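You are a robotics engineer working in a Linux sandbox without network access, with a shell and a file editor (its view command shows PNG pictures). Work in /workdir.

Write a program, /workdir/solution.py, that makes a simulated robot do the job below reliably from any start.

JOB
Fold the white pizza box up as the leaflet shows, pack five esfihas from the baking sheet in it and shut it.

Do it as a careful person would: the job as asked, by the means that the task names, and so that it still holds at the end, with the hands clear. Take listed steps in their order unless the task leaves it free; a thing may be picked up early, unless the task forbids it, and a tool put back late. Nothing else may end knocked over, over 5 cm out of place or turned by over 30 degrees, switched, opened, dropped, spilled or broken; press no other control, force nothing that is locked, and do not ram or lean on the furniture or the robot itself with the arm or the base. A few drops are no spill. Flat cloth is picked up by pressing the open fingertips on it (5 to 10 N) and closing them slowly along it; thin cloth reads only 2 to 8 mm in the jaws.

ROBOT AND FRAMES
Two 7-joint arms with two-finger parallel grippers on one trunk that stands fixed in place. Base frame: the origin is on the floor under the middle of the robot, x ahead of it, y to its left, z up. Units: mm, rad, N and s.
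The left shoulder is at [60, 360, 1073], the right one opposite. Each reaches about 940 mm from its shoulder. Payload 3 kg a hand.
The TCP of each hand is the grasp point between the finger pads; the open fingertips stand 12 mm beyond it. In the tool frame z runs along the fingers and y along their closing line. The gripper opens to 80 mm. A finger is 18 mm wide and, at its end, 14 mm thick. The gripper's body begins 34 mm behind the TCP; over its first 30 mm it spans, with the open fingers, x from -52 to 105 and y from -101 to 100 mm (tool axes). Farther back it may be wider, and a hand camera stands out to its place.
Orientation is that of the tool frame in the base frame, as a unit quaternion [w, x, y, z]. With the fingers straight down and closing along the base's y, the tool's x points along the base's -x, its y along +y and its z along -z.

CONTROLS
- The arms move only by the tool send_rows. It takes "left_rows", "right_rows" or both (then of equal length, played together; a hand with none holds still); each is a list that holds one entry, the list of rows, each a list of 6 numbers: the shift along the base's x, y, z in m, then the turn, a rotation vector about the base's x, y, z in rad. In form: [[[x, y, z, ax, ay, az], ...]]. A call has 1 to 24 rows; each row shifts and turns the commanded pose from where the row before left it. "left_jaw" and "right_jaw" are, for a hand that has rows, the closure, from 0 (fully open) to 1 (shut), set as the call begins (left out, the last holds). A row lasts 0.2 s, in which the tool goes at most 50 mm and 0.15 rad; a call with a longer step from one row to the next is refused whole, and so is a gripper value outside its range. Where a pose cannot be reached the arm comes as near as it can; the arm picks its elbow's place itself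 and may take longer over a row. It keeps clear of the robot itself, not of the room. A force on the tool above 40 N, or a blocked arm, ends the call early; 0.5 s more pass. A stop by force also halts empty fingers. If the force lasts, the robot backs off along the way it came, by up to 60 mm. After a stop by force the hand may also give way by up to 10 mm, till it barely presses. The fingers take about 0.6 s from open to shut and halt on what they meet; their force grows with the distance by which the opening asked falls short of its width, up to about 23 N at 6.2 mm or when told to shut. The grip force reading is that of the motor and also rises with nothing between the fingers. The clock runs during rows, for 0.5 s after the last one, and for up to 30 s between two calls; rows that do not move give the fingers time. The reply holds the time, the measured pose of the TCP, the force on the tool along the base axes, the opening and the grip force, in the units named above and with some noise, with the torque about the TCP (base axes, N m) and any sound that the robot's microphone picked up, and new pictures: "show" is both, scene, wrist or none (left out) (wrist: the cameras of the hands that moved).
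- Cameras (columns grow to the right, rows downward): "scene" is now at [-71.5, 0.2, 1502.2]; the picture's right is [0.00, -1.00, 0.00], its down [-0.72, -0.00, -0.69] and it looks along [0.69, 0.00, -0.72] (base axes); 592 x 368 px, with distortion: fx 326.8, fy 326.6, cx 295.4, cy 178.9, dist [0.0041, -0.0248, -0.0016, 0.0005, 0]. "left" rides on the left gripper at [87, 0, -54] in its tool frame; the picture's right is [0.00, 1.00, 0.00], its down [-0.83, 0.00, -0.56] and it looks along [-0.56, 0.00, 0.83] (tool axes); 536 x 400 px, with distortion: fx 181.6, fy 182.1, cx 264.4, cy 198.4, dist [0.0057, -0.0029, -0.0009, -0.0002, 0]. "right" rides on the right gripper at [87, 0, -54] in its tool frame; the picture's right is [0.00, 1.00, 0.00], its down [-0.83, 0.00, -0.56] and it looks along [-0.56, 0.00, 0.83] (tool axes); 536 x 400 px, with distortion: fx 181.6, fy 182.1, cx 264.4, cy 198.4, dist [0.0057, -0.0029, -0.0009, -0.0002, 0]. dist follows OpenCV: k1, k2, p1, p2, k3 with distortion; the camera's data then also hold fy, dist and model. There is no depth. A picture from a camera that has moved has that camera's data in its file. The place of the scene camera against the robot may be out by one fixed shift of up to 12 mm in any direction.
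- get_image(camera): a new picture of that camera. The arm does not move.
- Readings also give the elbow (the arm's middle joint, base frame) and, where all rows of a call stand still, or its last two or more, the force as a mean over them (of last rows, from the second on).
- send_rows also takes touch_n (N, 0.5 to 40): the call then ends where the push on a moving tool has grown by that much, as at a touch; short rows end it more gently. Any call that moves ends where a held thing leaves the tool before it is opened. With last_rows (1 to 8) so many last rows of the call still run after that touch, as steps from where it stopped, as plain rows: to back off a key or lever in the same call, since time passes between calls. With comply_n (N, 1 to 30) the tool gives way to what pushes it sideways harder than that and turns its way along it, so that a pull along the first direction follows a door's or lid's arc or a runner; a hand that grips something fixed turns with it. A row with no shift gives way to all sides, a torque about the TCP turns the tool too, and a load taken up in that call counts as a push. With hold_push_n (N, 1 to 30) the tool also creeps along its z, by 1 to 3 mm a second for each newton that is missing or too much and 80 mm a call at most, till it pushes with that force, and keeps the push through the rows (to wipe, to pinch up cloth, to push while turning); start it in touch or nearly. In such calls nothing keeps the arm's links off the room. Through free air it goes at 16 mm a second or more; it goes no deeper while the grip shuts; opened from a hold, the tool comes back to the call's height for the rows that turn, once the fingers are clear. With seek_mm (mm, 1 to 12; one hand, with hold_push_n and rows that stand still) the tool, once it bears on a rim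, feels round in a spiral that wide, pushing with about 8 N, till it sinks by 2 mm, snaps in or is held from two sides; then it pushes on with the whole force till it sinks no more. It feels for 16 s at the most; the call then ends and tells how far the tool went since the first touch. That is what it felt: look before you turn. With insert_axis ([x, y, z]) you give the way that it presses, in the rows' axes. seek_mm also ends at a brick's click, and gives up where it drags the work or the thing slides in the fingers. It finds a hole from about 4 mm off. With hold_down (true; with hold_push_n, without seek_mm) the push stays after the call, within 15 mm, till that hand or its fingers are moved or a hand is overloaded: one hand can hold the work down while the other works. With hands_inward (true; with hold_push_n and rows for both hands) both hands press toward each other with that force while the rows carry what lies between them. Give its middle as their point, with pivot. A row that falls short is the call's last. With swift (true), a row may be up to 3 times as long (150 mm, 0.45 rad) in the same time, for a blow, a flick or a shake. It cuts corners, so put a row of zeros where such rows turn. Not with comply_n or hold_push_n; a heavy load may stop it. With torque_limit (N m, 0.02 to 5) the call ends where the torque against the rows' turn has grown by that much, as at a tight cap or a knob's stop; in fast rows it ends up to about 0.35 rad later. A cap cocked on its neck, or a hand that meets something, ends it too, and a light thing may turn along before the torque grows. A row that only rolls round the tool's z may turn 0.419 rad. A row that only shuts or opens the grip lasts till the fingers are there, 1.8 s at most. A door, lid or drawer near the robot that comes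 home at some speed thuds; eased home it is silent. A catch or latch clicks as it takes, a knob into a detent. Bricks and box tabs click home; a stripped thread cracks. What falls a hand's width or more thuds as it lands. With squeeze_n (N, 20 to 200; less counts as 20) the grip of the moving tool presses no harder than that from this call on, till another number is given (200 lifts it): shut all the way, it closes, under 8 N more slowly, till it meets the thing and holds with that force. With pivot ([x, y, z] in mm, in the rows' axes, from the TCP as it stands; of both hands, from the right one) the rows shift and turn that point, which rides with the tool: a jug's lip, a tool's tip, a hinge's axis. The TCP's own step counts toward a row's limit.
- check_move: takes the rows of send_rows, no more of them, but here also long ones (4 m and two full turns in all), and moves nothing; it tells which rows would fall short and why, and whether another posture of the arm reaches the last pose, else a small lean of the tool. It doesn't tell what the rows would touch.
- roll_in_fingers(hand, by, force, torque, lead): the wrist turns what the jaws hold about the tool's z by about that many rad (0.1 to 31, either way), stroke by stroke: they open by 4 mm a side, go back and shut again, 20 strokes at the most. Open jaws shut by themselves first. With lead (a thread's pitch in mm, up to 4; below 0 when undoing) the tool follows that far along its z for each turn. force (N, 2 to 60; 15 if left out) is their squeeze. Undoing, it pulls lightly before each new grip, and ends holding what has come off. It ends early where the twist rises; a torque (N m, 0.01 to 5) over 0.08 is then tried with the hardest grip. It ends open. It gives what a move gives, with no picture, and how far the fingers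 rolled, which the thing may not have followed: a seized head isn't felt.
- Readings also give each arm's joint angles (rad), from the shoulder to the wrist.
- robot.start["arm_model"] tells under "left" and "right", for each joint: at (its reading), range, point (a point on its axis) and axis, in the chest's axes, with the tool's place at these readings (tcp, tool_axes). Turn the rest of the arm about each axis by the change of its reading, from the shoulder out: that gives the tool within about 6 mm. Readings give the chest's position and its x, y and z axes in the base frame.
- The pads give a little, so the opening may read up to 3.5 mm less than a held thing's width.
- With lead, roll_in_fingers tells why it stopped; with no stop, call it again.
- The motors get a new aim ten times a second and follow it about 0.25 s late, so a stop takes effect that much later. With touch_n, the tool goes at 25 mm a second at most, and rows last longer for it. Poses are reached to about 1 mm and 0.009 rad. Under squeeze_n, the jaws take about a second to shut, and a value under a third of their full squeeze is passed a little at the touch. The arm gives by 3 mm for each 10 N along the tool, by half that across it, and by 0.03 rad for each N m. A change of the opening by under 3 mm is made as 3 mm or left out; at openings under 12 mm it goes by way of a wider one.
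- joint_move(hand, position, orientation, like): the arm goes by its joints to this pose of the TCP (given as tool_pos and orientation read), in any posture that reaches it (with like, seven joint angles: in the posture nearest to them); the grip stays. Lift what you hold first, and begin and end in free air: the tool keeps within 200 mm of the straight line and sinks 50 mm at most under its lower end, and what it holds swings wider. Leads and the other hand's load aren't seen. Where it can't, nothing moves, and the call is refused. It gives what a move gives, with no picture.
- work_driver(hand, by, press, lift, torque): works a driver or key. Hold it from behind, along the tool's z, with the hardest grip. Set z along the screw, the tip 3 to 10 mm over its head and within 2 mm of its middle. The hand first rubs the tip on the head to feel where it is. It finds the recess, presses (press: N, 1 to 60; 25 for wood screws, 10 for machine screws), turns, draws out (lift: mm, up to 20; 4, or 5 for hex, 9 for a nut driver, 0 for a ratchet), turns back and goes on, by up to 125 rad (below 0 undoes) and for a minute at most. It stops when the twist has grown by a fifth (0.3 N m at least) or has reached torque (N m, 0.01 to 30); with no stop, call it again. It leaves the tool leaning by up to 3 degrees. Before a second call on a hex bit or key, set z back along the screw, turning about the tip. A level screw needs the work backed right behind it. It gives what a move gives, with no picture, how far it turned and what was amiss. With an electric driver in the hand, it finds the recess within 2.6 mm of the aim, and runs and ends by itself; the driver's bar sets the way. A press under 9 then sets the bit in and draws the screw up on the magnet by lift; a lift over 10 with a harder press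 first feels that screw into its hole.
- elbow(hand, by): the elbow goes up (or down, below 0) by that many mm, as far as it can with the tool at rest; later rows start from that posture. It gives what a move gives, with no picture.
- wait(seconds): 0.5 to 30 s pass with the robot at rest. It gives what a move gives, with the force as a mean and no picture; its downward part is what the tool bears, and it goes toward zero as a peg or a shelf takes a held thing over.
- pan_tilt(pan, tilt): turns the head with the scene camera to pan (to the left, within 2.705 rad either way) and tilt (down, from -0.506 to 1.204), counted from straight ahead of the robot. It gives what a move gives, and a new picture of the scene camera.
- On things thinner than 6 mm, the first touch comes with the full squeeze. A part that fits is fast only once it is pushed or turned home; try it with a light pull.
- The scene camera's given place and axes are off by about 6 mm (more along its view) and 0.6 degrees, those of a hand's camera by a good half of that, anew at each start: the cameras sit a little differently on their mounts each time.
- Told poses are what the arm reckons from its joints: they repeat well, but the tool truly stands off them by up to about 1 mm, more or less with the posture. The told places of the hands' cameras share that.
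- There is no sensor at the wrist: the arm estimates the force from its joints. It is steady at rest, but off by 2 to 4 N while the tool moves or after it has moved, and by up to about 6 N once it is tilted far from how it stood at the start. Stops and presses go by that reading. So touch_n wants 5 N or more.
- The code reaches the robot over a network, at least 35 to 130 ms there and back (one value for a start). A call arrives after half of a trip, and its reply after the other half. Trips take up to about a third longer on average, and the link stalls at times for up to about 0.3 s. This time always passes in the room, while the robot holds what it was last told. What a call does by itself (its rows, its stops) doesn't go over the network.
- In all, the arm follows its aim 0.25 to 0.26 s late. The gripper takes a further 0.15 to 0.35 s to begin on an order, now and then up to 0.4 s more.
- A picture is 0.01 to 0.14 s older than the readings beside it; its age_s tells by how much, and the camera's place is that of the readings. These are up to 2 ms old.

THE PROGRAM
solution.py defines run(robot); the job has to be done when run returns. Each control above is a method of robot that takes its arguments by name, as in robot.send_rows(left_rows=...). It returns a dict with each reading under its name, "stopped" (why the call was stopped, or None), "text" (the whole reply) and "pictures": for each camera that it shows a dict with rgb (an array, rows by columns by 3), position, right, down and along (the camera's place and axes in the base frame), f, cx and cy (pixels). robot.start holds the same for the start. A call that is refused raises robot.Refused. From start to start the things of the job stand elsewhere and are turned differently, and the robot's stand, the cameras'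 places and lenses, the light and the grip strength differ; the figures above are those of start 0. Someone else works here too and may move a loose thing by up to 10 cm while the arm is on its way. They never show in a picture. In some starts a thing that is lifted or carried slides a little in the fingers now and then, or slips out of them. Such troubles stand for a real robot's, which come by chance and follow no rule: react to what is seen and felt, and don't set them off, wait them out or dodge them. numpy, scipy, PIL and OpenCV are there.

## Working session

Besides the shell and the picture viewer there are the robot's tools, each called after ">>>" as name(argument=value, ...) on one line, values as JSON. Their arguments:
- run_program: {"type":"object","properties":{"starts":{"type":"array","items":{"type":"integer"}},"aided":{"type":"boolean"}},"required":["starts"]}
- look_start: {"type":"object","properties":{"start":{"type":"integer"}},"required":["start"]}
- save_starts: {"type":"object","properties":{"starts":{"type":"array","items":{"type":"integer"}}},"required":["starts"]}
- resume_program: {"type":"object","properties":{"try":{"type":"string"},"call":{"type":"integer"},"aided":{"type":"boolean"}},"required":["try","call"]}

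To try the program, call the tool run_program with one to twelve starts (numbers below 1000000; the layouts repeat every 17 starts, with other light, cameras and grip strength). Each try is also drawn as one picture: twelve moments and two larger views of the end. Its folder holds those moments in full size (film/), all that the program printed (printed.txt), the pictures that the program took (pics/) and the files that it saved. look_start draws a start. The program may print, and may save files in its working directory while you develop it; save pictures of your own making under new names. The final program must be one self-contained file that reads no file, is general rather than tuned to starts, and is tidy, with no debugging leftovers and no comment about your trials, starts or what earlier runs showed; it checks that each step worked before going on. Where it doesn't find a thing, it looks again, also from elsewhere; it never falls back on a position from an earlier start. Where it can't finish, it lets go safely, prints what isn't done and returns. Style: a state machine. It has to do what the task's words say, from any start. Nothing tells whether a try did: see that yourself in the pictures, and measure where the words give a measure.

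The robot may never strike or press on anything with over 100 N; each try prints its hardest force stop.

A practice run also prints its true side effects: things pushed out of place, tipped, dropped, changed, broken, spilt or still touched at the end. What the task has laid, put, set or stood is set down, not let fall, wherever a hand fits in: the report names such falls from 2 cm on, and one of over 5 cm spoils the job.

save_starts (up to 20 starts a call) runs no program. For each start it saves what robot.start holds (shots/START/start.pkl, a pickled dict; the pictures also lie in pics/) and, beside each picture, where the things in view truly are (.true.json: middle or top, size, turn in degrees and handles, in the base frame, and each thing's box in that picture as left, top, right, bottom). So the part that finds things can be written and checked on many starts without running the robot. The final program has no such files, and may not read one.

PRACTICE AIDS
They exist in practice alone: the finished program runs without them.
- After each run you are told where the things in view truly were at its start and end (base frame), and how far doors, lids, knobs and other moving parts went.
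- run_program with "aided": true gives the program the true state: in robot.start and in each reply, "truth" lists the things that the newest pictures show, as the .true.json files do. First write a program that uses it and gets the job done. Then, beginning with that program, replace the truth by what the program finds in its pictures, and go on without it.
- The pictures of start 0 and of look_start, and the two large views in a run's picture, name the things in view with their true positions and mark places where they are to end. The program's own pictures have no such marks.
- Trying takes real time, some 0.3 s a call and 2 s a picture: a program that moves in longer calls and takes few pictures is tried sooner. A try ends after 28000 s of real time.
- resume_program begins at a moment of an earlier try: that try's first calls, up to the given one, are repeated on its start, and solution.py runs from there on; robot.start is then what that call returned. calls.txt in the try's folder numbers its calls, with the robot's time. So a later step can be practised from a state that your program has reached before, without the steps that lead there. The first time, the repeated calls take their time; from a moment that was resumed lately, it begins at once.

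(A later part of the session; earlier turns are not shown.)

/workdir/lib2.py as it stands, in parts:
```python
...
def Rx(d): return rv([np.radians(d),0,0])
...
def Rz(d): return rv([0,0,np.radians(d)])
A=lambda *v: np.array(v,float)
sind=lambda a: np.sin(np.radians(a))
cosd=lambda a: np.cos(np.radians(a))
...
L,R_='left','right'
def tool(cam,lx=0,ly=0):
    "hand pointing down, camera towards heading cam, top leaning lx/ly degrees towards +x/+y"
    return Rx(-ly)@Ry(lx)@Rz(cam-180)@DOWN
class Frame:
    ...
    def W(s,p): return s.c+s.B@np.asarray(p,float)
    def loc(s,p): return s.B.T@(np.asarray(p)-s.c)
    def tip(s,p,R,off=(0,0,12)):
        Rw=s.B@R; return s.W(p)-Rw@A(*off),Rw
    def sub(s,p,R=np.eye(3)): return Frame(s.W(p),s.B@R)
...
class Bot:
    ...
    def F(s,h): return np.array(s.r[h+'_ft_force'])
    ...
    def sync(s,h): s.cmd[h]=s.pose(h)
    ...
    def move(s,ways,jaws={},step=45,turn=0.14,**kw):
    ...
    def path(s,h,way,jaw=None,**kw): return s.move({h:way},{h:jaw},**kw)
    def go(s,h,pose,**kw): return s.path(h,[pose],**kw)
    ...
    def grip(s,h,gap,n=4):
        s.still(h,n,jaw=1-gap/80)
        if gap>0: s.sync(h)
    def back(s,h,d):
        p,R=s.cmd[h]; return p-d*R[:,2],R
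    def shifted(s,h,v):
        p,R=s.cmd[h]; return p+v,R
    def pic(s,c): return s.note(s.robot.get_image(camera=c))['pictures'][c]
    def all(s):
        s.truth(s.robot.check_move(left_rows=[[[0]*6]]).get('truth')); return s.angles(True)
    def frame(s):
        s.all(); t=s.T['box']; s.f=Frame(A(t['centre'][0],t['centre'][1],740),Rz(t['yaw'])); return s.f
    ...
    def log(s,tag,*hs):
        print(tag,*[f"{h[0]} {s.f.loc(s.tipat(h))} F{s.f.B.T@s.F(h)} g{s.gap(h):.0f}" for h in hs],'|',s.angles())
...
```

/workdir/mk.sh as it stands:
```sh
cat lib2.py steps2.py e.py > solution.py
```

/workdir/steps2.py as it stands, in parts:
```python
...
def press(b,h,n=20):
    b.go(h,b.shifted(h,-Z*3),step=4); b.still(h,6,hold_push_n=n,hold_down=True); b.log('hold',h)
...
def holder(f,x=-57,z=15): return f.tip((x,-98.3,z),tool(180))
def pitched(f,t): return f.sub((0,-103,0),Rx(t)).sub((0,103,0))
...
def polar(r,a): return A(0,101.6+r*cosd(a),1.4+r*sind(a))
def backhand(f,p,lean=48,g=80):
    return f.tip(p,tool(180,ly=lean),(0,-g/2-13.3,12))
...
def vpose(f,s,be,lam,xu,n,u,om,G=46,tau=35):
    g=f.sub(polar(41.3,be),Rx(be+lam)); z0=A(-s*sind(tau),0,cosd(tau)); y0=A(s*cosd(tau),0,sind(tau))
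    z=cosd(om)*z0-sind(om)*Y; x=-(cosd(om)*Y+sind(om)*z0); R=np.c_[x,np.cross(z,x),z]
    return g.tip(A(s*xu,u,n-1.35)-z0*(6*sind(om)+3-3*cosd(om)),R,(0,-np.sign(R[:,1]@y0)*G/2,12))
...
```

>>> resume_program(try="056_start13", call=158, aided=true)

```text
start 13: the program ran to its end; ended at 297 s after 48 calls; force stops 1, the hardest at 40 N; side effects: esfiha box front is still touched; esfiha box inner is still touched; picture: runs/059_start13/film.png
truly, at the start (base frame, mm): white pizza box middle [590.0, 247.0, 741.0], turned -6.0 degrees; esfiha middle [684.0, -195.0, 753.0], turned 75.0 degrees; white pizza box inside top [590.0, 249.0, 743.0], turned -6.0 degrees; esfiha middle [604.0, -242.0, 753.0], turned 5.0 degrees; esfiha middle [589.0, -78.0, 753.0], turned -75.0 degrees; esfiha middle [596.0, -160.0, 753.0], turned 145.0 degrees; esfiha middle [676.0, -110.0, 753.0], turned -145.0 degrees; white pizza box back wall middle [603.0, 369.0, 741.0], turned to -0.0 degrees (shut 90.0, open 0.0); white pizza box left side middle [473.0, 260.0, 741.0], turned to 0.0 degrees (shut 90.0, open 0.0); baking sheet middle [638.0, -156.0, 745.0], turned 5.0 degrees; white pizza box right side middle [706.0, 234.0, 741.0], turned to 0.0 degrees (shut 90.0, open 0.0); white pizza box left back ear middle [487.0, 381.0, 741.0], turned to 0.0 degrees (shut 90.0, open 0.0); white pizza box front wall middle [576.0, 126.0, 741.0], turned to -0.0 degrees (shut 90.0, open 0.0); white pizza box right back ear middle [719.0, 355.0, 741.0], turned to 0.0 degrees (shut 90.0, open 0.0); white pizza box wall top middle [573.0, 102.0, 741.0], turned to 0.0 degrees (shut 90.0, open 0.0); white pizza box left front ear middle [460.0, 137.0, 741.0],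 turned to 0.0 degrees (shut 90.0, open 0.0)
truly, at the end (base frame, mm): white pizza box middle [609.0, 202.0, 742.0], turned -20.0 degrees; white pizza box inside top [609.0, 204.0, 743.0], turned -20.0 degrees; esfiha middle [589.0, -78.0, 753.0], turned -75.0 degrees; esfiha middle [596.0, -160.0, 753.0], turned 145.0 degrees; esfiha middle [676.0, -110.0, 753.0], turned -145.0 degrees; white pizza box left front ear middle [508.0, 134.0, 763.0], turned to 89.5 degrees (shut 90.0, open 0.0); white pizza box inner wall middle [577.0, 113.0, 763.0], turned to 98.5 degrees (shut 90.0, open 0.0); white pizza box front wall middle [574.0, 106.0, 762.0], turned to 89.5 degrees (shut 90.0, open 0.0); white pizza box wall top middle [576.0, 110.0, 783.0], turned to 82.0 degrees (shut 90.0, open 0.0); white pizza box left side middle [517.0, 235.0, 762.0], turned to 88.5 degrees (shut 90.0, open 0.0); white pizza box right side middle [700.0, 170.0, 762.0], turned to 88.4 degrees (shut 90.0, open 0.0); white pizza box left lid wing middle [570.0, 392.0, 863.0], turned to 59.1 degrees (shut 90.0, open 0.0); white pizza box lid flap middle [682.0, 405.0, 956.0], turned to 46.7 degrees (shut 90.0, open 0.0); white pizza box left back ear middle [573.0, 321.0, 762.0], turned to 86.9 degrees (shut 90.0, open 0.0); white pizza box back wall middle [648.0, 312.0, 755.0], turned to 41.9 degrees (shut 90.0, open 0.0); white pizza box right back ear middle [712.0, 272.0, 762.0], turned to 85.7 degrees (shut 90.0, open 0.0)
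truly, parts that move: white pizza box back wall turns from 90 (shut) to 0 (open) degrees: -0 at the start, -0 to 41.9 on the way, 41.9 at the end; white pizza box left side turns from 90 (shut) to 0 (open) degrees: 0 at the start, 0 to 88.5 on the way, 88.5 at the end; white pizza box right side turns from 90 (shut) to 0 (open) degrees: 0 at the start, 0 to 88.4 on the way, 88.4 at the end; white pizza box left back ear turns from 90 (shut) to 0 (open) degrees: 0 at the start, 0 to 89.5 on the way, 86.9 at the end; white pizza box front wall turns from 90 (shut) to 0 (open) degrees: -0 at the start, -0 to 89.6 on the way, 89.5 at the end; white pizza box right back ear turns from 90 (shut) to 0 (open) degrees: 0 at the start, 0 to 85.7 on the way, 85.7 at the end; white pizza box wall top turns from 90 (shut) to 0 (open) degrees: 0 at the start, 0 to 82 on the way, 82 at the end; white pizza box left front ear turns from 90 (shut) to 0 (open) degrees: 0 at the start, 0 to 89.5 on the way, 89.5 at the end
88 LID=34 LW=59 RW=59 box 557 201 742 y31 t0
fold l [ 73.6  32.8 176.6] F[ 6.4 -0.1  0.1] g32 r [-55.2 -96.6  13.2] F[-4.  -0.2 19.7] g9 | LID=36 box 554 202 743 y32 t1
LFE=90 IW=99 FW=90 WT=81 FL=59 LS=88 LID=36 RS=88 RW=59 box 554 202 743 y32 t1
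fold l [ 76.9  33.8 177.7] F[9.9 1.8 3.9] g21 r [-56.4 -95.1  14.4] F[-5.7  2.1 19.3] g10 | LID=39 RW=73 box 548 203 746 y35 t3
LFE=90 IW=99 FW=90 WT=82 FL=58 LS=88 LID=39 RS=88 RW=73 box 548 203 746 y35 t3
flat l [ 73.6  39.7 180.3] F[ 6.  -1.6  1.6] g0 r [-56.6 -93.9  14.3] F[-5.6  2.2 20.5] g10 | box 543 203 747 y37 t3
LFE=90 IW=99 FW=90 WT=82 FL=58 LS=88 LID=38 RS=88 RW=75 box 543 203 747 y37 t3
off l [179.5 239.6 269.9] F[ 1.2  0.2 -1. ] g60 r [-53.7 -97.6  11. ] F[ 1.5 -0.5 19.7] g9 | FL=47 RW=45 box 562 201 741 y29 t0
LFE=90 IW=99 FW=90 WT=82 FL=47 LS=88 RS=88 RW=45 LBE=87 box 562 201 741 y29 t0
  SHORT right [ -0.4   0.4 -12. ] 0 
hold r [-56.4 -97.5  10.8] F[-3.  -5.3 21.7] g9 | BW=35 box 608 202 741 y-20 t0
  STOP stopped in row 11 (left hand): the force on the tool passed its limit at 40 N (the readings are from after the stop); th
leaning l [-104.4   33.6  177.1] F[-0.8  1.2 -0.7] g44 r [-56.5 -97.5  10.7] F[-0.1  0.7  1.8] g9 | LID=35 LBE=89 box 608 202 742 y-20 t0
fold l [-70.7  32.8 176.8] F[-3.2  0.8 -0.1] g44 r [-55.  -97.6  12. ] F[2.5 0.9 4.1] g9 | LID=39 box 611 200 742 y-21 t0
LFE=90 IW=98 FW=90 WT=82 FL=47 LS=88 LID=39 RS=88 LW=59 LBE=89 box 610 200 742 y-21 t0
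fold l [-72.6  32.1 177.3] F[-3.6  1.9 -0.5] g32 r [-54.7 -96.7  12.5] F[3.6 1.5 4.3] g9 | box 611 201 743 y-21 t1
LFE=90 IW=98 FW=90 WT=82 FL=47 LS=88 LID=39 RS=88 LW=59 LBE=89 box 611 201 743 y-21 t1
  SHORT left [1.6 4.1 3.2] 25 
fold l [-73.2  32.3 177.2] F[-3.6  2.9 -1.7] g22 r [-53.1 -97.   12.8] F[6.1 1.  5.9] g10 | box 615 196 743 y-23 t1
LFE=90 IW=98 FW=90 WT=82 FL=47 LS=88 LID=41 RS=88 LW=59 LBE=89 box 615 196 743 y-23 t1
  SHORT left [-0.5 -2.7  0.3] 28 
flat l [-71.9  32.  177.4] F[-0.   2.3 -0.7] g0 r [-56.2 -97.2  10.6] F[0.4 1.6 1.3] g9 | box 608 203 742 y-20 t0
LFE=90 IW=98 FW=90 WT=82 FL=47 LS=88 LID=40 RS=88 LW=59 LBE=89 box 608 203 742 y-20 t0
  SHORT left [16.8 19.7 12.4] 25 
  SHORT left [ -60.8 -188.    41.6] 73 
off l [-181.6  236.5  268.4] F[ 0.9  1.1 -1. ] g60 r [-55.9 -97.   10.6] F[-0.8  0.9  3. ] g9 | LBE=87 BW=42 box 609 202 742 y-20 t0
LFE=90 IW=98 FW=90 WT=82 FL=47 LS=88 RS=88 LW=59 LBE=87 BW=42 box 609 202 742 y-20 t0
LFE=90 IW=98 FW=90 WT=82 FL=47 LS=88 RS=88 LW=59 LBE=87 BW=42 box 609 202 742 y-20 t0
```

```bash
cd /workdir; head -8 runs/059_start13/printed.txt | cut -c1-220; ls runs/059_start13/film
```

```text
hold r [-55.9 -98.2  13.4] F[-2.8 -2.4 18.9] g9 | LBE=87 BW=32 box 560 200 741 y30 t0
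leaning l [104.   32.3 176.5] F[ 0.3  1.7 -0.2] g44 r [-55.4 -98.2  13.2] F[-3.6 -1.4 19.9] g9 | LID=24 box 560 201 742 y30 t0
fold l [ 71.9  33.1 177. ] F[ 4.   0.8 -0.4] g44 r [-55.1 -97.3  13. ] F[-3.7 -0.9 20.9] g9 | LID=34 box 557 201 742 y31 t0
LFE=90 IW=99 FW=90 WT=81 FL=59 LS=88 LID=34 LW=59 RW=59 box 557 201 742 y31 t0
fold l [ 73.6  32.8 176.6] F[ 6.4 -0.1  0.1] g32 r [-55.2 -96.6  13.2] F[-4.  -0.2 19.7] g9 | LID=36 box 554 202 743 y32 t1
LFE=90 IW=99 FW=90 WT=81 FL=59 LS=88 LID=36 RS=88 RW=59 box 554 202 743 y32 t1
fold l [ 76.9  33.8 177.7] F[9.9 1.8 3.9] g21 r [-56.4 -95.1  14.4] F[-5.7  2.1 19.3] g10 | LID=39 RW=73 box 548 203 746 y35 t3
LFE=90 IW=99 FW=90 WT=82 FL=58 LS=88 LID=39 RS=88 RW=73 box 548 203 746 y35 t3
00_242s.png
01_242s.png
02_242s.png
03_249s.png
04_262s.png
05_270s.png
06_270s.png
07_278s.png
08_293s.png
09_297s.png
10_297s.png
11_297s.png
```

View /workdir/runs/059_start13/film.png

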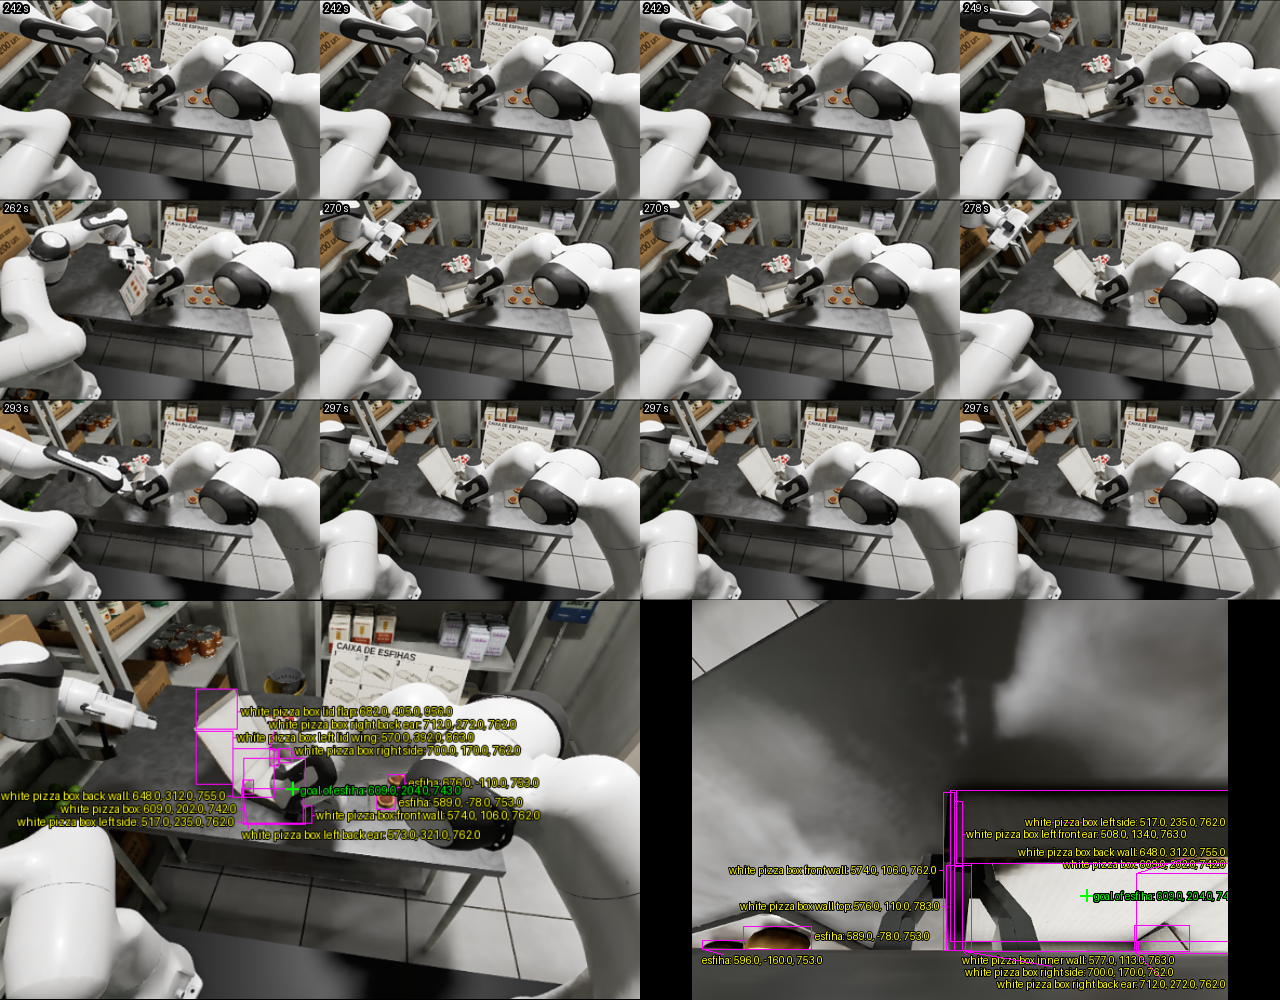

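```bash
cd /workdir
cat >> steps2.py <<'E'
def iron(b,g,cam,lid_down):
    "g: on the crease, x outward"
    def P(G,be,z,fr=g,x=-56):
        R=tool(cam,lx=-be); off=A(0,G/2+13.3,12)
        if (R@off)[0]>(R@A(0,0,12))[0]: off[1]*=-1
        return fr.tip((x,0,z),R,off)
    b.go(L,P(80,18,70,lid_down(40)),jaw=0); b.sync(L)
    b.path(L,[P(80,18,8,lid_down(a)) for a in (40,28,14)]+[P(80,18,4)],step=25); F0=b.F(L)
    z=-4; b.go(L,P(80,18,z),step=4); b.log('press',L)
    z-=np.clip((14-(b.F(L)-F0)[2])/2.7,-3,4)
    for G in (66,54,42,30,18):
        b.go(L,P(G,20,z),jaw=1-G/80,step=20); b.log('G',L)
    b.go(L,P(18,6,z+1),turn=0.1); b.log('flat',L)
    b.path(L,[P(18,20,3),P(18,20,8,x=-40)],step=10); b.go(L,P(60,18,12,x=-50),jaw=1-60/80); b.sync(L)
    b.path(L,[P(60,18,12,lid_down(a),-50) for a in (14,28)]+[P(60,18,80,lid_down(34),-50)],step=30); b.log('off',L)
def iron_wing(b,f,s):
    def at(a):
        o=polar(41.3+100,a)+A(s*91.8,0,1.35); return f.sub(o,Rx(a*.4)@Rz(0 if s>0 else 180))
    iron(b,at(0),270 if s>0 else 90,at)
E
cat > e.py <<'E'
def run(robot):
    b=Bot(robot); f=b.frame()
    b.go(L,(b.cmd[L][0]+A(0,0,60),tool(200)))
    iron_wing(b,f,1); b.pic('scene')
    iron_wing(b,f,-1); b.pic('scene'); print(b.all())
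E
./mk.sh
```

```text
(no output)
```

>>> resume_program(try="056_start13", call=158, aided=true)

```text
start 13: the program ran to its end; ended at 279 s after 29 calls; force stops 0; side effects: esfiha box front is still touched; esfiha box inner is still touched; picture: runs/060_start13/film.png
truly, at the start (base frame, mm): white pizza box middle [590.0, 247.0, 741.0], turned -6.0 degrees; esfiha middle [684.0, -195.0, 753.0], turned 75.0 degrees; white pizza box inside top [590.0, 249.0, 743.0], turned -6.0 degrees; esfiha middle [604.0, -242.0, 753.0], turned 5.0 degrees; esfiha middle [589.0, -78.0, 753.0], turned -75.0 degrees; esfiha middle [596.0, -160.0, 753.0], turned 145.0 degrees; esfiha middle [676.0, -110.0, 753.0], turned -145.0 degrees; white pizza box back wall middle [603.0, 369.0, 741.0], turned to -0.0 degrees (shut 90.0, open 0.0); white pizza box left side middle [473.0, 260.0, 741.0], turned to 0.0 degrees (shut 90.0, open 0.0); baking sheet middle [638.0, -156.0, 745.0], turned 5.0 degrees; white pizza box right side middle [706.0, 234.0, 741.0], turned to 0.0 degrees (shut 90.0, open 0.0); white pizza box left back ear middle [487.0, 381.0, 741.0], turned to 0.0 degrees (shut 90.0, open 0.0); white pizza box front wall middle [576.0, 126.0, 741.0], turned to -0.0 degrees (shut 90.0, open 0.0); white pizza box right back ear middle [719.0, 355.0, 741.0], turned to 0.0 degrees (shut 90.0, open 0.0); white pizza box wall top middle [573.0, 102.0, 741.0], turned to 0.0 degrees (shut 90.0, open 0.0); white pizza box left front ear middle [460.0, 137.0, 741.0], turned to 0.0 degrees (shut 90.0, open 0.0)
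truly, at the end (base frame, mm): white pizza box middle [558.0, 204.0, 741.0], turned 1.0 degrees; esfiha middle [684.0, -195.0, 753.0], turned 75.0 degrees; white pizza box inside top [558.0, 205.0, 743.0], turned 1.0 degrees; esfiha middle [589.0, -78.0, 753.0], turned -75.0 degrees; esfiha middle [596.0, -160.0, 753.0], turned 145.0 degrees; esfiha middle [676.0, -110.0, 753.0], turned -145.0 degrees; white pizza box left front ear middle [489.0, 104.0, 763.0], turned to 89.5 degrees (shut 90.0, open 0.0); white pizza box inner wall middle [560.0, 108.0, 763.0], turned to 99.3 degrees (shut 90.0, open 0.0); white pizza box front wall middle [560.0, 102.0, 762.0], turned to 89.5 degrees (shut 90.0, open 0.0); white pizza box wall top middle [560.0, 105.0, 783.0], turned to 81.2 degrees (shut 90.0, open 0.0); white pizza box left side middle [461.0, 202.0, 762.0], turned to 88.5 degrees (shut 90.0, open 0.0); white pizza box left lid wing middle [454.0, 443.0, 759.0], turned to 58.4 degrees (shut 90.0, open 0.0); white pizza box right side middle [655.0, 205.0, 762.0], turned to 88.4 degrees (shut 90.0, open 0.0); white pizza box left back ear middle [483.0, 302.0, 762.0], turned to 86.8 degrees (shut 90.0, open 0.0); white pizza box lid middle [554.0, 443.0, 745.0], turned to 2.3 degrees (shut 90.0, open 0.0); white pizza box back wall middle [556.0, 326.0, 742.0], turned to -0.0 degrees (shut 90.0, open 0.0)
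truly, parts that move: white pizza box back wall turns from 90 (shut) to 0 (open) degrees: -0 at the start, -0.2 to 32.6 on the way, -0 at the end; white pizza box left side turns from 90 (shut) to 0 (open) degrees: 0 at the start, 0 to 88.5 on the way, 88.5 at the end; white pizza box right side turns from 90 (shut) to 0 (open) degrees: 0 at the start, 0 to 88.4 on the way, 88.4 at the end; white pizza box left back ear turns from 90 (shut) to 0 (open) degrees: 0 at the start, 0 to 86.8 on the way, 86.8 at the end; white pizza box front wall turns from 90 (shut) to 0 (open) degrees: -0 at the start, -0 to 89.7 on the way, 89.5 at the end; white pizza box right back ear turns from 90 (shut) to 0 (open) degrees: 0 at the start, 0 to 85.4 on the way, 85.3 at the end; white pizza box wall top turns from 90 (shut) to 0 (open) degrees: 0 at the start, 0 to 81.2 on the way, 81.2 at the end; white pizza box left front ear turns from 90 (shut) to 0 (open) degrees: 0 at the start, 0 to 89.5 on the way, 89.5 at the end
press l [ 87.7 242.8  18.8] F[-1.1 -0.8  8.7] g80 | LID=0 RBE=85 box 561 202 742 y0 t0
G l [ 82.4 242.6  18. ] F[ 4.2 -0.9 10. ] g65 | box 561 202 742 y0 t0
G l [ 77.6 243.4  17.3] F[ 3.9  0.3 12.4] g55 | RW=65 box 559 202 741 y1 t0
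G l [ 71.8 243.8  14.7] F[ 4.9  0.9 11.9] g42 | RW=86 box 558 203 742 y1 t0
G l [ 66.2 243.4  12.6] F[ 3.   1.7 12.1] g30 | RW=107 box 557 203 742 y1 t0
G l [ 61.7 243.8  10.8] F[ 6.3  1.2 12.1] g20 | RW=134 box 557 203 742 y1 t0
flat l [ 59.9 243.3   6.2] F[-2.7 -0.7 14.1] g18 | RW=160 box 557 203 742 y1 t0
off l [ 83.2 196.9 171.9] F[-0.1  1.2 -0.8] g60 | LID=3 RW=81 LBE=87 box 556 204 741 y2 t0
press l [-85.7 243.3  18.1] F[-3.2 -0.2  9.8] g79 | LID=0 box 557 204 741 y2 t0
G l [-77.6 243.   16.9] F[-2.4  0.3 12.3] g65 | box 557 204 741 y2 t0
G l [-70.6 242.7  15.2] F[ 0.5  0.2 12.7] g53 | box 558 204 741 y1 t0
G l [-66.2 242.8  13.3] F[-3.5  0.7 13.3] g41 | box 558 204 741 y1 t0
G l [-59.6 242.4  11.3] F[-0.2  1.5 13.9] g29 | box 558 203 741 y1 t0
G l [-54.9 242.6   9.2] F[-2.9 -0.8 14.2] g17 | box 558 204 741 y1 t0
flat l [-56.7 242.6   4.4] F[ 0.3 -2.8 10. ] g18 | box 558 204 742 y1 t0
off l [-83.6 196.7 172.2] F[-1.2 -2.3 -1.4] g60 | LID=2 box 558 204 741 y1 t0
LFE=90 IW=99 FW=90 WT=81 LS=88 LID=2 RS=88 LW=58 LBE=87 box 558 204 741 y1 t0
```

```bash
cd /workdir
python3 - <<'E'
s=open('/workdir/steps2.py').read()
s=s[:s.index('def iron(')]
s+='''def iron(b,g,cam,lid_down,a0,x0=-62):
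    "g: on the crease, x outward"
    def P(G,be,z,fr=g,x=x0):
        R=tool(cam,lx=-be); off=A(0,G/2+13.3,12)
        if (R@off)[0]>(R@A(0,0,12))[0]: off[1]*=-1
        return fr.tip((x,0,z),R,off)
    b.go(L,P(80,10,70,lid_down(a0),-50),jaw=0); b.sync(L)
    b.path(L,[P(80,10,8,lid_down(a0*k),-50) for k in (1,.7,.35)]+[P(80,10,3,x=-50)],step=25)
    b.go(L,P(70,10,3),jaw=1-70/80,step=8); F0=b.F(L)
    z=-5; b.go(L,P(70,10,z),step=4); b.log('press',L)
    z-=np.clip((19-(b.F(L)-F0)[2])/2.7,-3,5)
    for G,be in ((58,13),(46,18),(34,24),(24,24),(16,20)):
        b.go(L,P(G,be,z),jaw=1-G/80,step=20); b.log('G',L)
    b.go(L,P(16,6,z+2),turn=0.1); b.log('flat',L)
    b.path(L,[P(16,6,10),P(16,6,80)],step=20); b.log('off',L)
def iron_wing(b,f,s,a0):
    def at(a):
        o=polar(41.3+100,a)+A(s*91.8,0,1.35); return f.sub(o,Rx(a*.4)@Rz(0 if s>0 else 180))
    iron(b,at(0),270 if s>0 else 90,at,a0)
def iron_flap(b,f):
    g=f.sub((0,335,2.7),Rz(90)); iron(b,g,90,lambda a:g,0,-58)
def raise_again(b,f,r=233):
    d=A(0,cosd(42),sind(42)); n=A(0,-sind(42),cosd(42))
    E=lambda t,be: f.loc(pitched(f,t).W(polar(r,be)))
    b.go(L,backhand(f,E(25,-4)+60*d+30*n),jaw=0); b.go(L,backhand(f,E(25,-4)+40*d-25*n)); b.sync(L)
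    b.go(R_,b.shifted(R_,Z*12)); b.sync(R_)
    b.go(R_,holder(pitched(f,25)),turn=0.08); b.log('pitched',R_)
    b.go(L,backhand(f,E(25,-4)-25*d-25*n),step=25); b.log('at',L)
    st=[(19,6),(13,16),(6,27),(0,37)]
    b.move({R_:[holder(pitched(f,t)) for t,a in st],L:[backhand(f,E(t,a)-25*d) for t,a in st]},step=20,turn=0.08); press(b,R_)
    r-=26
    b.path(L,[backhand(f,polar(*p)) for p in ((r,50),(r,65),(r,80),(r,93),(170,93),(115,94),(112,102),(110,108))],step=30); b.log('up',L,R_); print(b.all())
    b.path(L,[backhand(f,polar(*p)) for p in ((115,98),(r,95),(r,80),(r,65),(r,48),(290,42))],step=35); b.log('off',L); print(b.all())
def stop_pose(f,y=-104,z=28): return f.tip((0,y-6,z),tool(90,ly=-55))
def shut(b,f,be=31,lam=9):
    h=R_; b.go(h,b.shifted(h,Z*10)); b.grip(h,40); b.sync(h)
    b.path(h,[f.tip((-57,-105,70),tool(180)),f.tip((-20,-140,70),tool(130,ly=-20)),stop_pose(f,-130,40)],jaw=0.1); b.sync(h)
    b.go(h,stop_pose(f),step=15); b.log('stop',h)
    V=lambda p,q,n,u,om: vpose(f,1,p,q,-40,n,u,om,80,0)
    b.path(L,[V(be+15,lam,-14,290,62),V(be,lam,-16,245,62)],jaw=0); b.sync(L)
    b.path(L,[V(be,lam,-16,165,62),V(be,lam,0,165,62)],step=25)
    b.path(L,[V(p,q,0,u,om) for p,q,u,om in ((56,14,155,48),(77,18,115,35),(90,28,90,30))],step=25); b.log('62',L,R_); print(b.all())
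    for q,u,om in ((42,90,30),(50,90,30),(62,100,25),(76,120,12),(83,130,5),(88,140,0),(91,140,0)):
        b.go(L,V(90,q,0,u,om),step=10); b.log(str(90-q),L,R_); print(b.all())
        if np.linalg.norm(b.F(L))>18: break
    b.go(L,b.shifted(L,Z*25),step=8); b.log('eased',L); print(b.all())
    b.go(L,b.shifted(L,A(0,60,120))); b.go(h,b.back(h,60)); b.log('off',L); print(b.all()); b.pic('scene'); b.pic(h)
'''
open('/workdir/steps2.py','w').write(s)
E
cat > e.py <<'E'
def run(robot):
    b=Bot(robot); f=b.frame()
    b.go(L,(b.cmd[L][0]+A(0,0,60),tool(200)))
    iron_wing(b,f,1,40); b.pic('scene'); f=b.frame()
    iron_wing(b,f,-1,0); b.pic('scene'); print(b.all()); f=b.frame()
    iron_flap(b,f); b.pic('scene'); print(b.all())
    raise_again(b,f); b.pic('scene'); print(b.all())
E
./mk.sh
```

```text
(no output)
```

>>> resume_program(try="056_start13", call=158, aided=true)

```text
start 13: the program ran to its end; ended at 307 s after 56 calls; force stops 0; side effects: esfiha box front is still touched; esfiha box inner is still touched; picture: runs/061_start13/film.png
truly, at the start (base frame, mm): white pizza box middle [590.0, 247.0, 741.0], turned -6.0 degrees; esfiha middle [684.0, -195.0, 753.0], turned 75.0 degrees; white pizza box inside top [590.0, 249.0, 743.0], turned -6.0 degrees; esfiha middle [604.0, -242.0, 753.0], turned 5.0 degrees; esfiha middle [589.0, -78.0, 753.0], turned -75.0 degrees; esfiha middle [596.0, -160.0, 753.0], turned 145.0 degrees; esfiha middle [676.0, -110.0, 753.0], turned -145.0 degrees; white pizza box back wall middle [603.0, 369.0, 741.0], turned to -0.0 degrees (shut 90.0, open 0.0); white pizza box left side middle [473.0, 260.0, 741.0], turned to 0.0 degrees (shut 90.0, open 0.0); baking sheet middle [638.0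, -156.0, 745.0], turned 5.0 degrees; white pizza box right side middle [706.0, 234.0, 741.0], turned to 0.0 degrees (shut 90.0, open 0.0); white pizza box left back ear middle [487.0, 381.0, 741.0], turned to 0.0 degrees (shut 90.0, open 0.0); white pizza box front wall middle [576.0, 126.0, 741.0], turned to -0.0 degrees (shut 90.0, open 0.0); white pizza box right back ear middle [719.0, 355.0, 741.0], turned to 0.0 degrees (shut 90.0, open 0.0); white pizza box wall top middle [573.0, 102.0, 741.0], turned to 0.0 degrees (shut 90.0, open 0.0); white pizza box left front ear middle [460.0, 137.0, 741.0], turned to 0.0 degrees (shut 90.0, open 0.0)
truly, at the end (base frame, mm): white pizza box middle [561.0, 202.0, 741.0], turned -1.0 degrees; esfiha middle [684.0, -195.0, 753.0], turned 75.0 degrees; white pizza box inside top [561.0, 204.0, 743.0], turned -1.0 degrees; esfiha middle [589.0, -78.0, 753.0], turned -75.0 degrees; esfiha middle [596.0, -160.0, 753.0], turned 145.0 degrees; esfiha middle [676.0, -110.0, 753.0], turned -145.0 degrees; white pizza box left front ear middle [488.0, 105.0, 763.0], turned to 89.5 degrees (shut 90.0, open 0.0); white pizza box inner wall middle [559.0, 107.0, 763.0], turned to 99.2 degrees (shut 90.0, open 0.0); white pizza box front wall middle [559.0, 100.0, 762.0], turned to 89.5 degrees (shut 90.0, open 0.0); white pizza box wall top middle [559.0, 103.0, 783.0], turned to 81.3 degrees (shut 90.0, open 0.0); white pizza box lid flap middle [567.0, 476.0, 898.0], turned to 91.9 degrees (shut 90.0, open 0.0); white pizza box left side middle [464.0, 204.0, 762.0], turned to 88.5 degrees (shut 90.0, open 0.0); white pizza box lid middle [565.0, 413.0, 824.0], turned to 8.0 degrees (shut 90.0, open 0.0); white pizza box right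 side middle [658.0, 200.0, 762.0], turned to 88.4 degrees (shut 90.0, open 0.0); white pizza box left lid wing middle [474.0, 407.0, 838.0], turned to 91.8 degrees (shut 90.0, open 0.0); white pizza box right lid wing middle [657.0, 403.0, 838.0], turned to 91.2 degrees (shut 90.0, open 0.0)
truly, parts that move: white pizza box back wall turns from 90 (shut) to 0 (open) degrees: -0 at the start, -0.2 to 90.6 on the way, 90.6 at the end; white pizza box left side turns from 90 (shut) to 0 (open) degrees: 0 at the start, 0 to 88.5 on the way, 88.5 at the end; white pizza box right side turns from 90 (shut) to 0 (open) degrees: 0 at the start, 0 to 88.4 on the way, 88.4 at the end; white pizza box left back ear turns from 90 (shut) to 0 (open) degrees: 0 at the start, 0 to 90.1 on the way, 90.1 at the end; white pizza box front wall turns from 90 (shut) to 0 (open) degrees: -0 at the start, -0 to 89.6 on the way, 89.5 at the end; white pizza box right back ear turns from 90 (shut) to 0 (open) degrees: 0 at the start, 0 to 90.1 on the way, 90.1 at the end; white pizza box wall top turns from 90 (shut) to 0 (open) degrees: 0 at the start, 0 to 81.3 on the way, 81.3 at the end; white pizza box left front ear turns from 90 (shut) to 0 (open) degrees: 0 at the start, 0 to 89.5 on the way, 89.5 at the end
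4] g34 | RW=132 box 560 202 742 y0 t0
G l [ 55.5 243.3  12.3] F[ 1.9  2.4 16.2] g25 | RW=149 box 561 202 741 y0 t0
G l [ 52.3 243.1   9.3] F[ 0.7  1.  17.3] g15 | RW=162 box 561 202 741 y0 t0
flat l [ 51.9 243.1   6.1] F[-7.1 -1.5 17.9] g15 | RW=172 box 561 202 741 y0 t0
off l [ 51.  243.1  85.2] F[ 0.   0.8 -0.3] g16 | LID=3 RW=91 box 561 202 741 y0 t0
press l [-77.3 243.2  10.1] F[-6.6 -1.7 12.1] g70 | LID=0 LBE=87 box 561 202 741 y0 t0
G l [-68.4 243.1  10.5] F[-2.1 -1.6 16.2] g58 | LW=84 box 562 202 742 y-1 t0
G l [-61.9 243.2  12.1] F[-3.3  0.5 15.6] g46 | LW=106 box 562 202 742 y-1 t0
G l [-54.6 242.9  13.9] F[-1.3 -1.2 16.8] g35 | LW=131 box 562 201 742 y-1 t0
G l [-50.3 242.9  11.7] F[-3.2 -0.4 17.6] g24 | LW=151 box 562 201 742 y-1 t0
G l [-47.6 242.8   9.1] F[-2.7 -1.1 17.6] g15 | LW=164 box 562 201 742 y-1 t0
flat l [-47.9 242.8   6.2] F[ 2.1  0.4 14.7] g16 | LW=172 box 562 201 742 y-1 t0
off l [-51.4 242.9  84.7] F[-0.1  0.2 -1.4] g16 | LID=3 LW=92 box 562 201 741 y-1 t0
LFE=90 IW=99 FW=90 WT=81 FL=59 LS=88 LID=3 LW=92 LBE=87 box 562 201 741 y-1 t0
press l [  0.3 324.7  10.3] F[-2.1  0.8  9.9] g69 | LID=0 box 562 201 742 y-1 t0
G l [  0.9 319.4  10.8] F[-3.2  4.4 15.8] g58 | FL=78 box 562 201 742 y-1 t0
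G l [  1.2 312.8  12.1] F[-2.7  4.7 14.4] g45 | FL=103 box 562 201 742 y-1 t0
G l [  1.4 306.5  13.9] F[-3.1  5.4 16.2] g34 | FL=129 box 562 201 742 y-1 t0
G l [  1.5 301.8  11.7] F[-3.   4.5 15.8] g23 | FL=150 box 562 201 742 y-1 t0
G l [  1.7 298.8   9.1] F[-2.3  4.3 16.9] g15 | FL=164 box 562 201 742 y-1 t0
flat l [  1.7 298.7   5.8] F[-4.1 -1.  15.8] g16 | FL=172 box 562 201 742 y-1 t0
off l [  0.2 298.1  85.5] F[ 0.8  0.1 -1.5] g16 | FL=92 LID=3 box 562 202 741 y-1 t0
LFE=90 IW=99 FW=90 WT=81 FL=92 LS=88 LID=3 RS=88 LW=92 RW=91 box 562 202 741 y-1 t0
pitched r [ -57.3 -104.3   16.3] F[-1.  1.  0.] g9 | box 560 191 787 y-1 t25
at l [ -0.5 332.3  96.2] F[-0.   0.5 -0.3] g80 | box 560 191 787 y-1 t25
hold r [-56.9 -97.8  12.8] F[ 0.2 -3.8 18.5] g9 | LID=11 box 561 201 741 y-1 t0
up l [ -0.  103.2  66.4] F[1.7 2.1 1.1] g80 r [-56.7 -97.6  12.7] F[ 0.3 -1.8 19.1] g9 | LID=29 LBE=90 BW=91 RBE=90 box 561 202 741 y-1 t0
LFE=90 IW=99 FW=90 WT=81 LS=88 LID=29 RW=91 LBE=90 BW=91 RBE=90 box 561 202 742 y-1 t0
off l [ -1.3 352.  156.3] F[-0.6 -0.6 -1.1] g80 | LID=8 box 561 202 741 y-1 t0
LFE=90 IW=99 FW=90 WT=81 FL=92 LS=88 LID=8 RS=88 LW=92 RW=91 box 561 202 741 y-1 t0
LFE=90 IW=99 FW=90 WT=81 FL=92 LS=88 LID=8 RS=88 LW=92 RW=91 box 561 202 741 y-1 t0
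```

```bash
cd /workdir
cat > e.py <<'E'
def run(robot):
    b=Bot(robot); f=b.frame()
    shut(b,f,30,8)
E
./mk.sh; tail -2 runs/061_start13/calls.txt
```

```text
213 307.2 s get_image
214 307.2 s check_move
```

>>> resume_program(try="061_start13", call=214, aided=true)

```text
start 13: the program ran to its end; ended at 333 s after 26 calls; force stops 0; side effects: esfiha box lid is still touched; picture: runs/062_start13/film.png
truly, at the start (base frame, mm): white pizza box middle [590.0, 247.0, 741.0], turned -6.0 degrees; esfiha middle [684.0, -195.0, 753.0], turned 75.0 degrees; white pizza box inside top [590.0, 249.0, 743.0], turned -6.0 degrees; esfiha middle [604.0, -242.0, 753.0], turned 5.0 degrees; esfiha middle [589.0, -78.0, 753.0], turned -75.0 degrees; esfiha middle [596.0, -160.0, 753.0], turned 145.0 degrees; esfiha middle [676.0, -110.0, 753.0], turned -145.0 degrees; white pizza box back wall middle [603.0, 369.0, 741.0], turned to -0.0 degrees (shut 90.0, open 0.0); white pizza box left side middle [473.0, 260.0, 741.0], turned to 0.0 degrees (shut 90.0, open 0.0); baking sheet middle [638.0, -156.0, 745.0], turned 5.0 degrees; white pizza box right side middle [706.0, 234.0, 741.0], turned to 0.0 degrees (shut 90.0, open 0.0); white pizza box left back ear middle [487.0, 381.0, 741.0], turned to 0.0 degrees (shut 90.0, open 0.0); white pizza box front wall middle [576.0, 126.0, 741.0], turned to -0.0 degrees (shut 90.0, open 0.0); white pizza box right back ear middle [719.0, 355.0, 741.0], turned to 0.0 degrees (shut 90.0, open 0.0); white pizza box wall top middle [573.0, 102.0, 741.0], turned to 0.0 degrees (shut 90.0, open 0.0); white pizza box left front ear middle [460.0, 137.0, 741.0], turned to 0.0 degrees (shut 90.0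, open 0.0)
truly, at the end (base frame, mm): white pizza box middle [559.0, 201.0, 741.0], turned -1.0 degrees; esfiha middle [684.0, -195.0, 753.0], turned 75.0 degrees; white pizza box inside top [559.0, 202.0, 743.0], turned -1.0 degrees; esfiha middle [604.0, -242.0, 753.0], turned 5.0 degrees; esfiha middle [596.0, -160.0, 753.0], turned 145.0 degrees; white pizza box lid flap middle [559.0, 209.0, 939.0], turned to 92.0 degrees (shut 90.0, open 0.0); white pizza box wall top middle [558.0, 102.0, 783.0], turned to 82.6 degrees (shut 90.0, open 0.0); white pizza box front wall middle [557.0, 99.0, 762.0], turned to 89.3 degrees (shut 90.0, open 0.0); white pizza box inner wall middle [558.0, 106.0, 763.0], turned to 96.3 degrees (shut 90.0, open 0.0); white pizza box lid middle [560.0, 271.0, 863.0], turned to 52.7 degrees (shut 90.0, open 0.0); white pizza box right lid wing middle [652.0, 254.0, 858.0], turned to 91.2 degrees (shut 90.0, open 0.0); white pizza box left lid wing middle [469.0, 257.0, 858.0], turned to 91.7 degrees (shut 90.0, open 0.0); white pizza box right side middle [656.0, 199.0, 762.0], turned to 88.4 degrees (shut 90.0, open 0.0); white pizza box left side middle [462.0, 202.0, 762.0], turned to 88.5 degrees (shut 90.0, open 0.0); white pizza box back wall middle [561.0, 310.0, 761.0], turned to 66.9 degrees (shut 90.0, open 0.0); white pizza box right back ear middle [635.0, 299.0, 763.0], turned to 87.2 degrees (shut 90.0, open 0.0)
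truly, parts that move: white pizza box back wall turns from 90 (shut) to 0 (open) degrees: -0 at the start, -0.2 to 90.6 on the way, 66.9 at the end; white pizza box left side turns from 90 (shut) to 0 (open) degrees: 0 at the start, 0 to 88.5 on the way, 88.5 at the end; white pizza box right side turns from 90 (shut) to 0 (open) degrees: 0 at the start, 0 to 88.4 on the way, 88.4 at the end; white pizza box left back ear turns from 90 (shut) to 0 (open) degrees: 0 at the start, 0 to 90.1 on the way, 90.1 at the end; white pizza box front wall turns from 90 (shut) to 0 (open) degrees: -0 at the start, -0 to 90.2 on the way, 89.3 at the end; white pizza box right back ear turns from 90 (shut) to 0 (open) degrees: 0 at the start, 0 to 90.1 on the way, 87.2 at the end; white pizza box wall top turns from 90 (shut) to 0 (open) degrees: 0 at the start, 0 to 82.7 on the way, 82.6 at the end; white pizza box left front ear turns from 90 (shut) to 0 (open) degrees: 0 at the start, 0 to 90.5 on the way, 89.7 at the end
stop r [   0.1 -110.5   27.3] F[ 0.1 -0.5  2.4] g72 | box 560 201 741 y-1 t0
  STOP stopped in row 15 (left hand): the arm was blocked; the commanded pose is now the measured one
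62 l [  0.4  65.8 123.2] F[0.4 1.9 0.5] g80 r [  -0.7 -110.3   27.9] F[-1.  -1.5  1.8] g72 | LID=26 BW=91 RBE=90 box 560 201 741 y-1 t0
LFE=90 IW=98 FW=89 WT=81 FL=92 LID=26 LW=92 RW=91 BW=91 RBE=90 box 560 200 742 y-1 t0
48 l [  1.2  47.4 111.6] F[-0.2  1.7  0.8] g80 r [  -0.7 -110.4   27.9] F[-1.6 -1.   0.9] g72 | LID=41 box 560 200 742 y-1 t0
LFE=90 IW=98 FW=89 WT=81 FL=92 LID=41 LW=92 RW=91 BW=91 RBE=90 box 560 200 742 y-1 t0
40 l [  0.5  36.8 103.7] F[0.4 2.7 0.8] g80 r [  -0.7 -110.4   27.9] F[-0.7  0.4  1.4] g72 | LID=49 box 560 200 741 y-1 t0
LFE=90 IW=98 FW=89 WT=81 FL=92 LID=49 LW=92 RW=91 BW=91 RBE=90 box 560 200 741 y-1 t0
28 l [ 1.1 17.1 92.9] F[-0.2  0.9  1.2] g80 r [  -0.8 -110.4   28.2] F[-1.8 -0.2  0.8] g72 | LID=61 box 559 201 741 y-1 t0
LFE=90 IW=98 FW=89 WT=81 FL=92 LID=61 RS=88 LW=92 RW=91 BW=91 box 559 201 741 y-1 t0
14 l [  1.  -13.2  73.6] F[0.9 1.2 1.4] g80 r [  -0.6 -110.4   28. ] F[-1.7 -0.6  0.6] g72 | LID=76 box 559 200 741 y-1 t0
LFE=90 IW=98 FW=89 WT=81 FL=92 LS=88 LID=76 RS=88 LW=92 RW=91 box 559 201 741 y-1 t0
7 l [  2.3 -23.2  65.8] F[-0.4 11.6 16.1] g80 r [  -0.1 -112.6   27.4] F[-1.5 -3.3  1.1] g72 | IW=96 WT=83 FL=94 LID=79 box 561 198 741 y-1 t0
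LFE=90 IW=96 FW=90 WT=83 FL=94 LS=88 LID=79 RS=88 LW=92 RW=91 box 561 197 741 y-1 t0
eased l [  1.2 -26.   84.3] F[-0.6  0.5  0.5] g80 | FL=92 LID=73 box 560 201 741 y-1 t0
LFE=90 IW=96 FW=89 WT=83 FL=92 LS=88 LID=73 RS=88 LW=92 RW=91 box 560 201 741 y-1 t0
off l [ -0.1  33.6 203.3] F[-0.4  0.4 -0.1] g80 | LID=53 box 559 201 741 y-1 t0
LFE=90 IW=96 FW=89 WT=83 FL=92 LS=88 LID=53 RS=88 LW=92 RW=91 box 559 201 741 y-1 t0
```

```bash
cd /workdir; tail -27 runs/062_start13/calls.txt | tr '\n' ';'
cat > e.py <<'E'
def run(robot):
    b=Bot(robot); f=Frame((560,201,740),Rz(-1)); b.f=f; h=R_
    V=lambda p,q,n,u,om: vpose(f,1,p,q,-40,n,u,om,80,0)
    for q,u,om in ((68,165,10),(76,150,5),(80,140,0),(84,132,0),(88,132,0),(90,140,0),(91.5,140,0)):
        b.go(L,V(90,q,0,u,om),step=10); b.log(str(90-q),L); print('  ',[b.T[k]['now'] for k in ('back wall','lid','lid flap')])
        if np.linalg.norm(b.F(L))>18: break
    b.go(L,b.shifted(L,Z*25),step=8); b.log('eased',L); print(b.all())
    b.go(L,b.shifted(L,A(0,60,120))); b.go(h,b.back(h,60)); b.log('off',L); print(b.all()); b.pic('scene'); b.pic(h)
E
./mk.sh
```

```text
214 307.2 s check_move;215 307.3 s check_move;216 308.1 s send_rows;217 309.9 s send_rows;218 313.6 s send_rows;219 314.6 s send_rows;220 318.4 s send_rows;221 320.5 s send_rows;222 323.4 s send_rows;223 323.5 s check_move;224 324.6 s send_rows;225 324.7 s check_move;226 325.6 s send_rows;227 325.8 s check_move;228 326.9 s send_rows;229 327.0 s check_move;230 328.4 s send_rows;231 328.4 s check_move;232 329.4 s send_rows;233 329.6 s check_move;234 330.9 s send_rows;235 331.0 s check_move;236 332.1 s send_rows;237 333.1 s send_rows;238 333.1 s check_move;239 333.2 s get_image;240 333.3 s get_image;
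```

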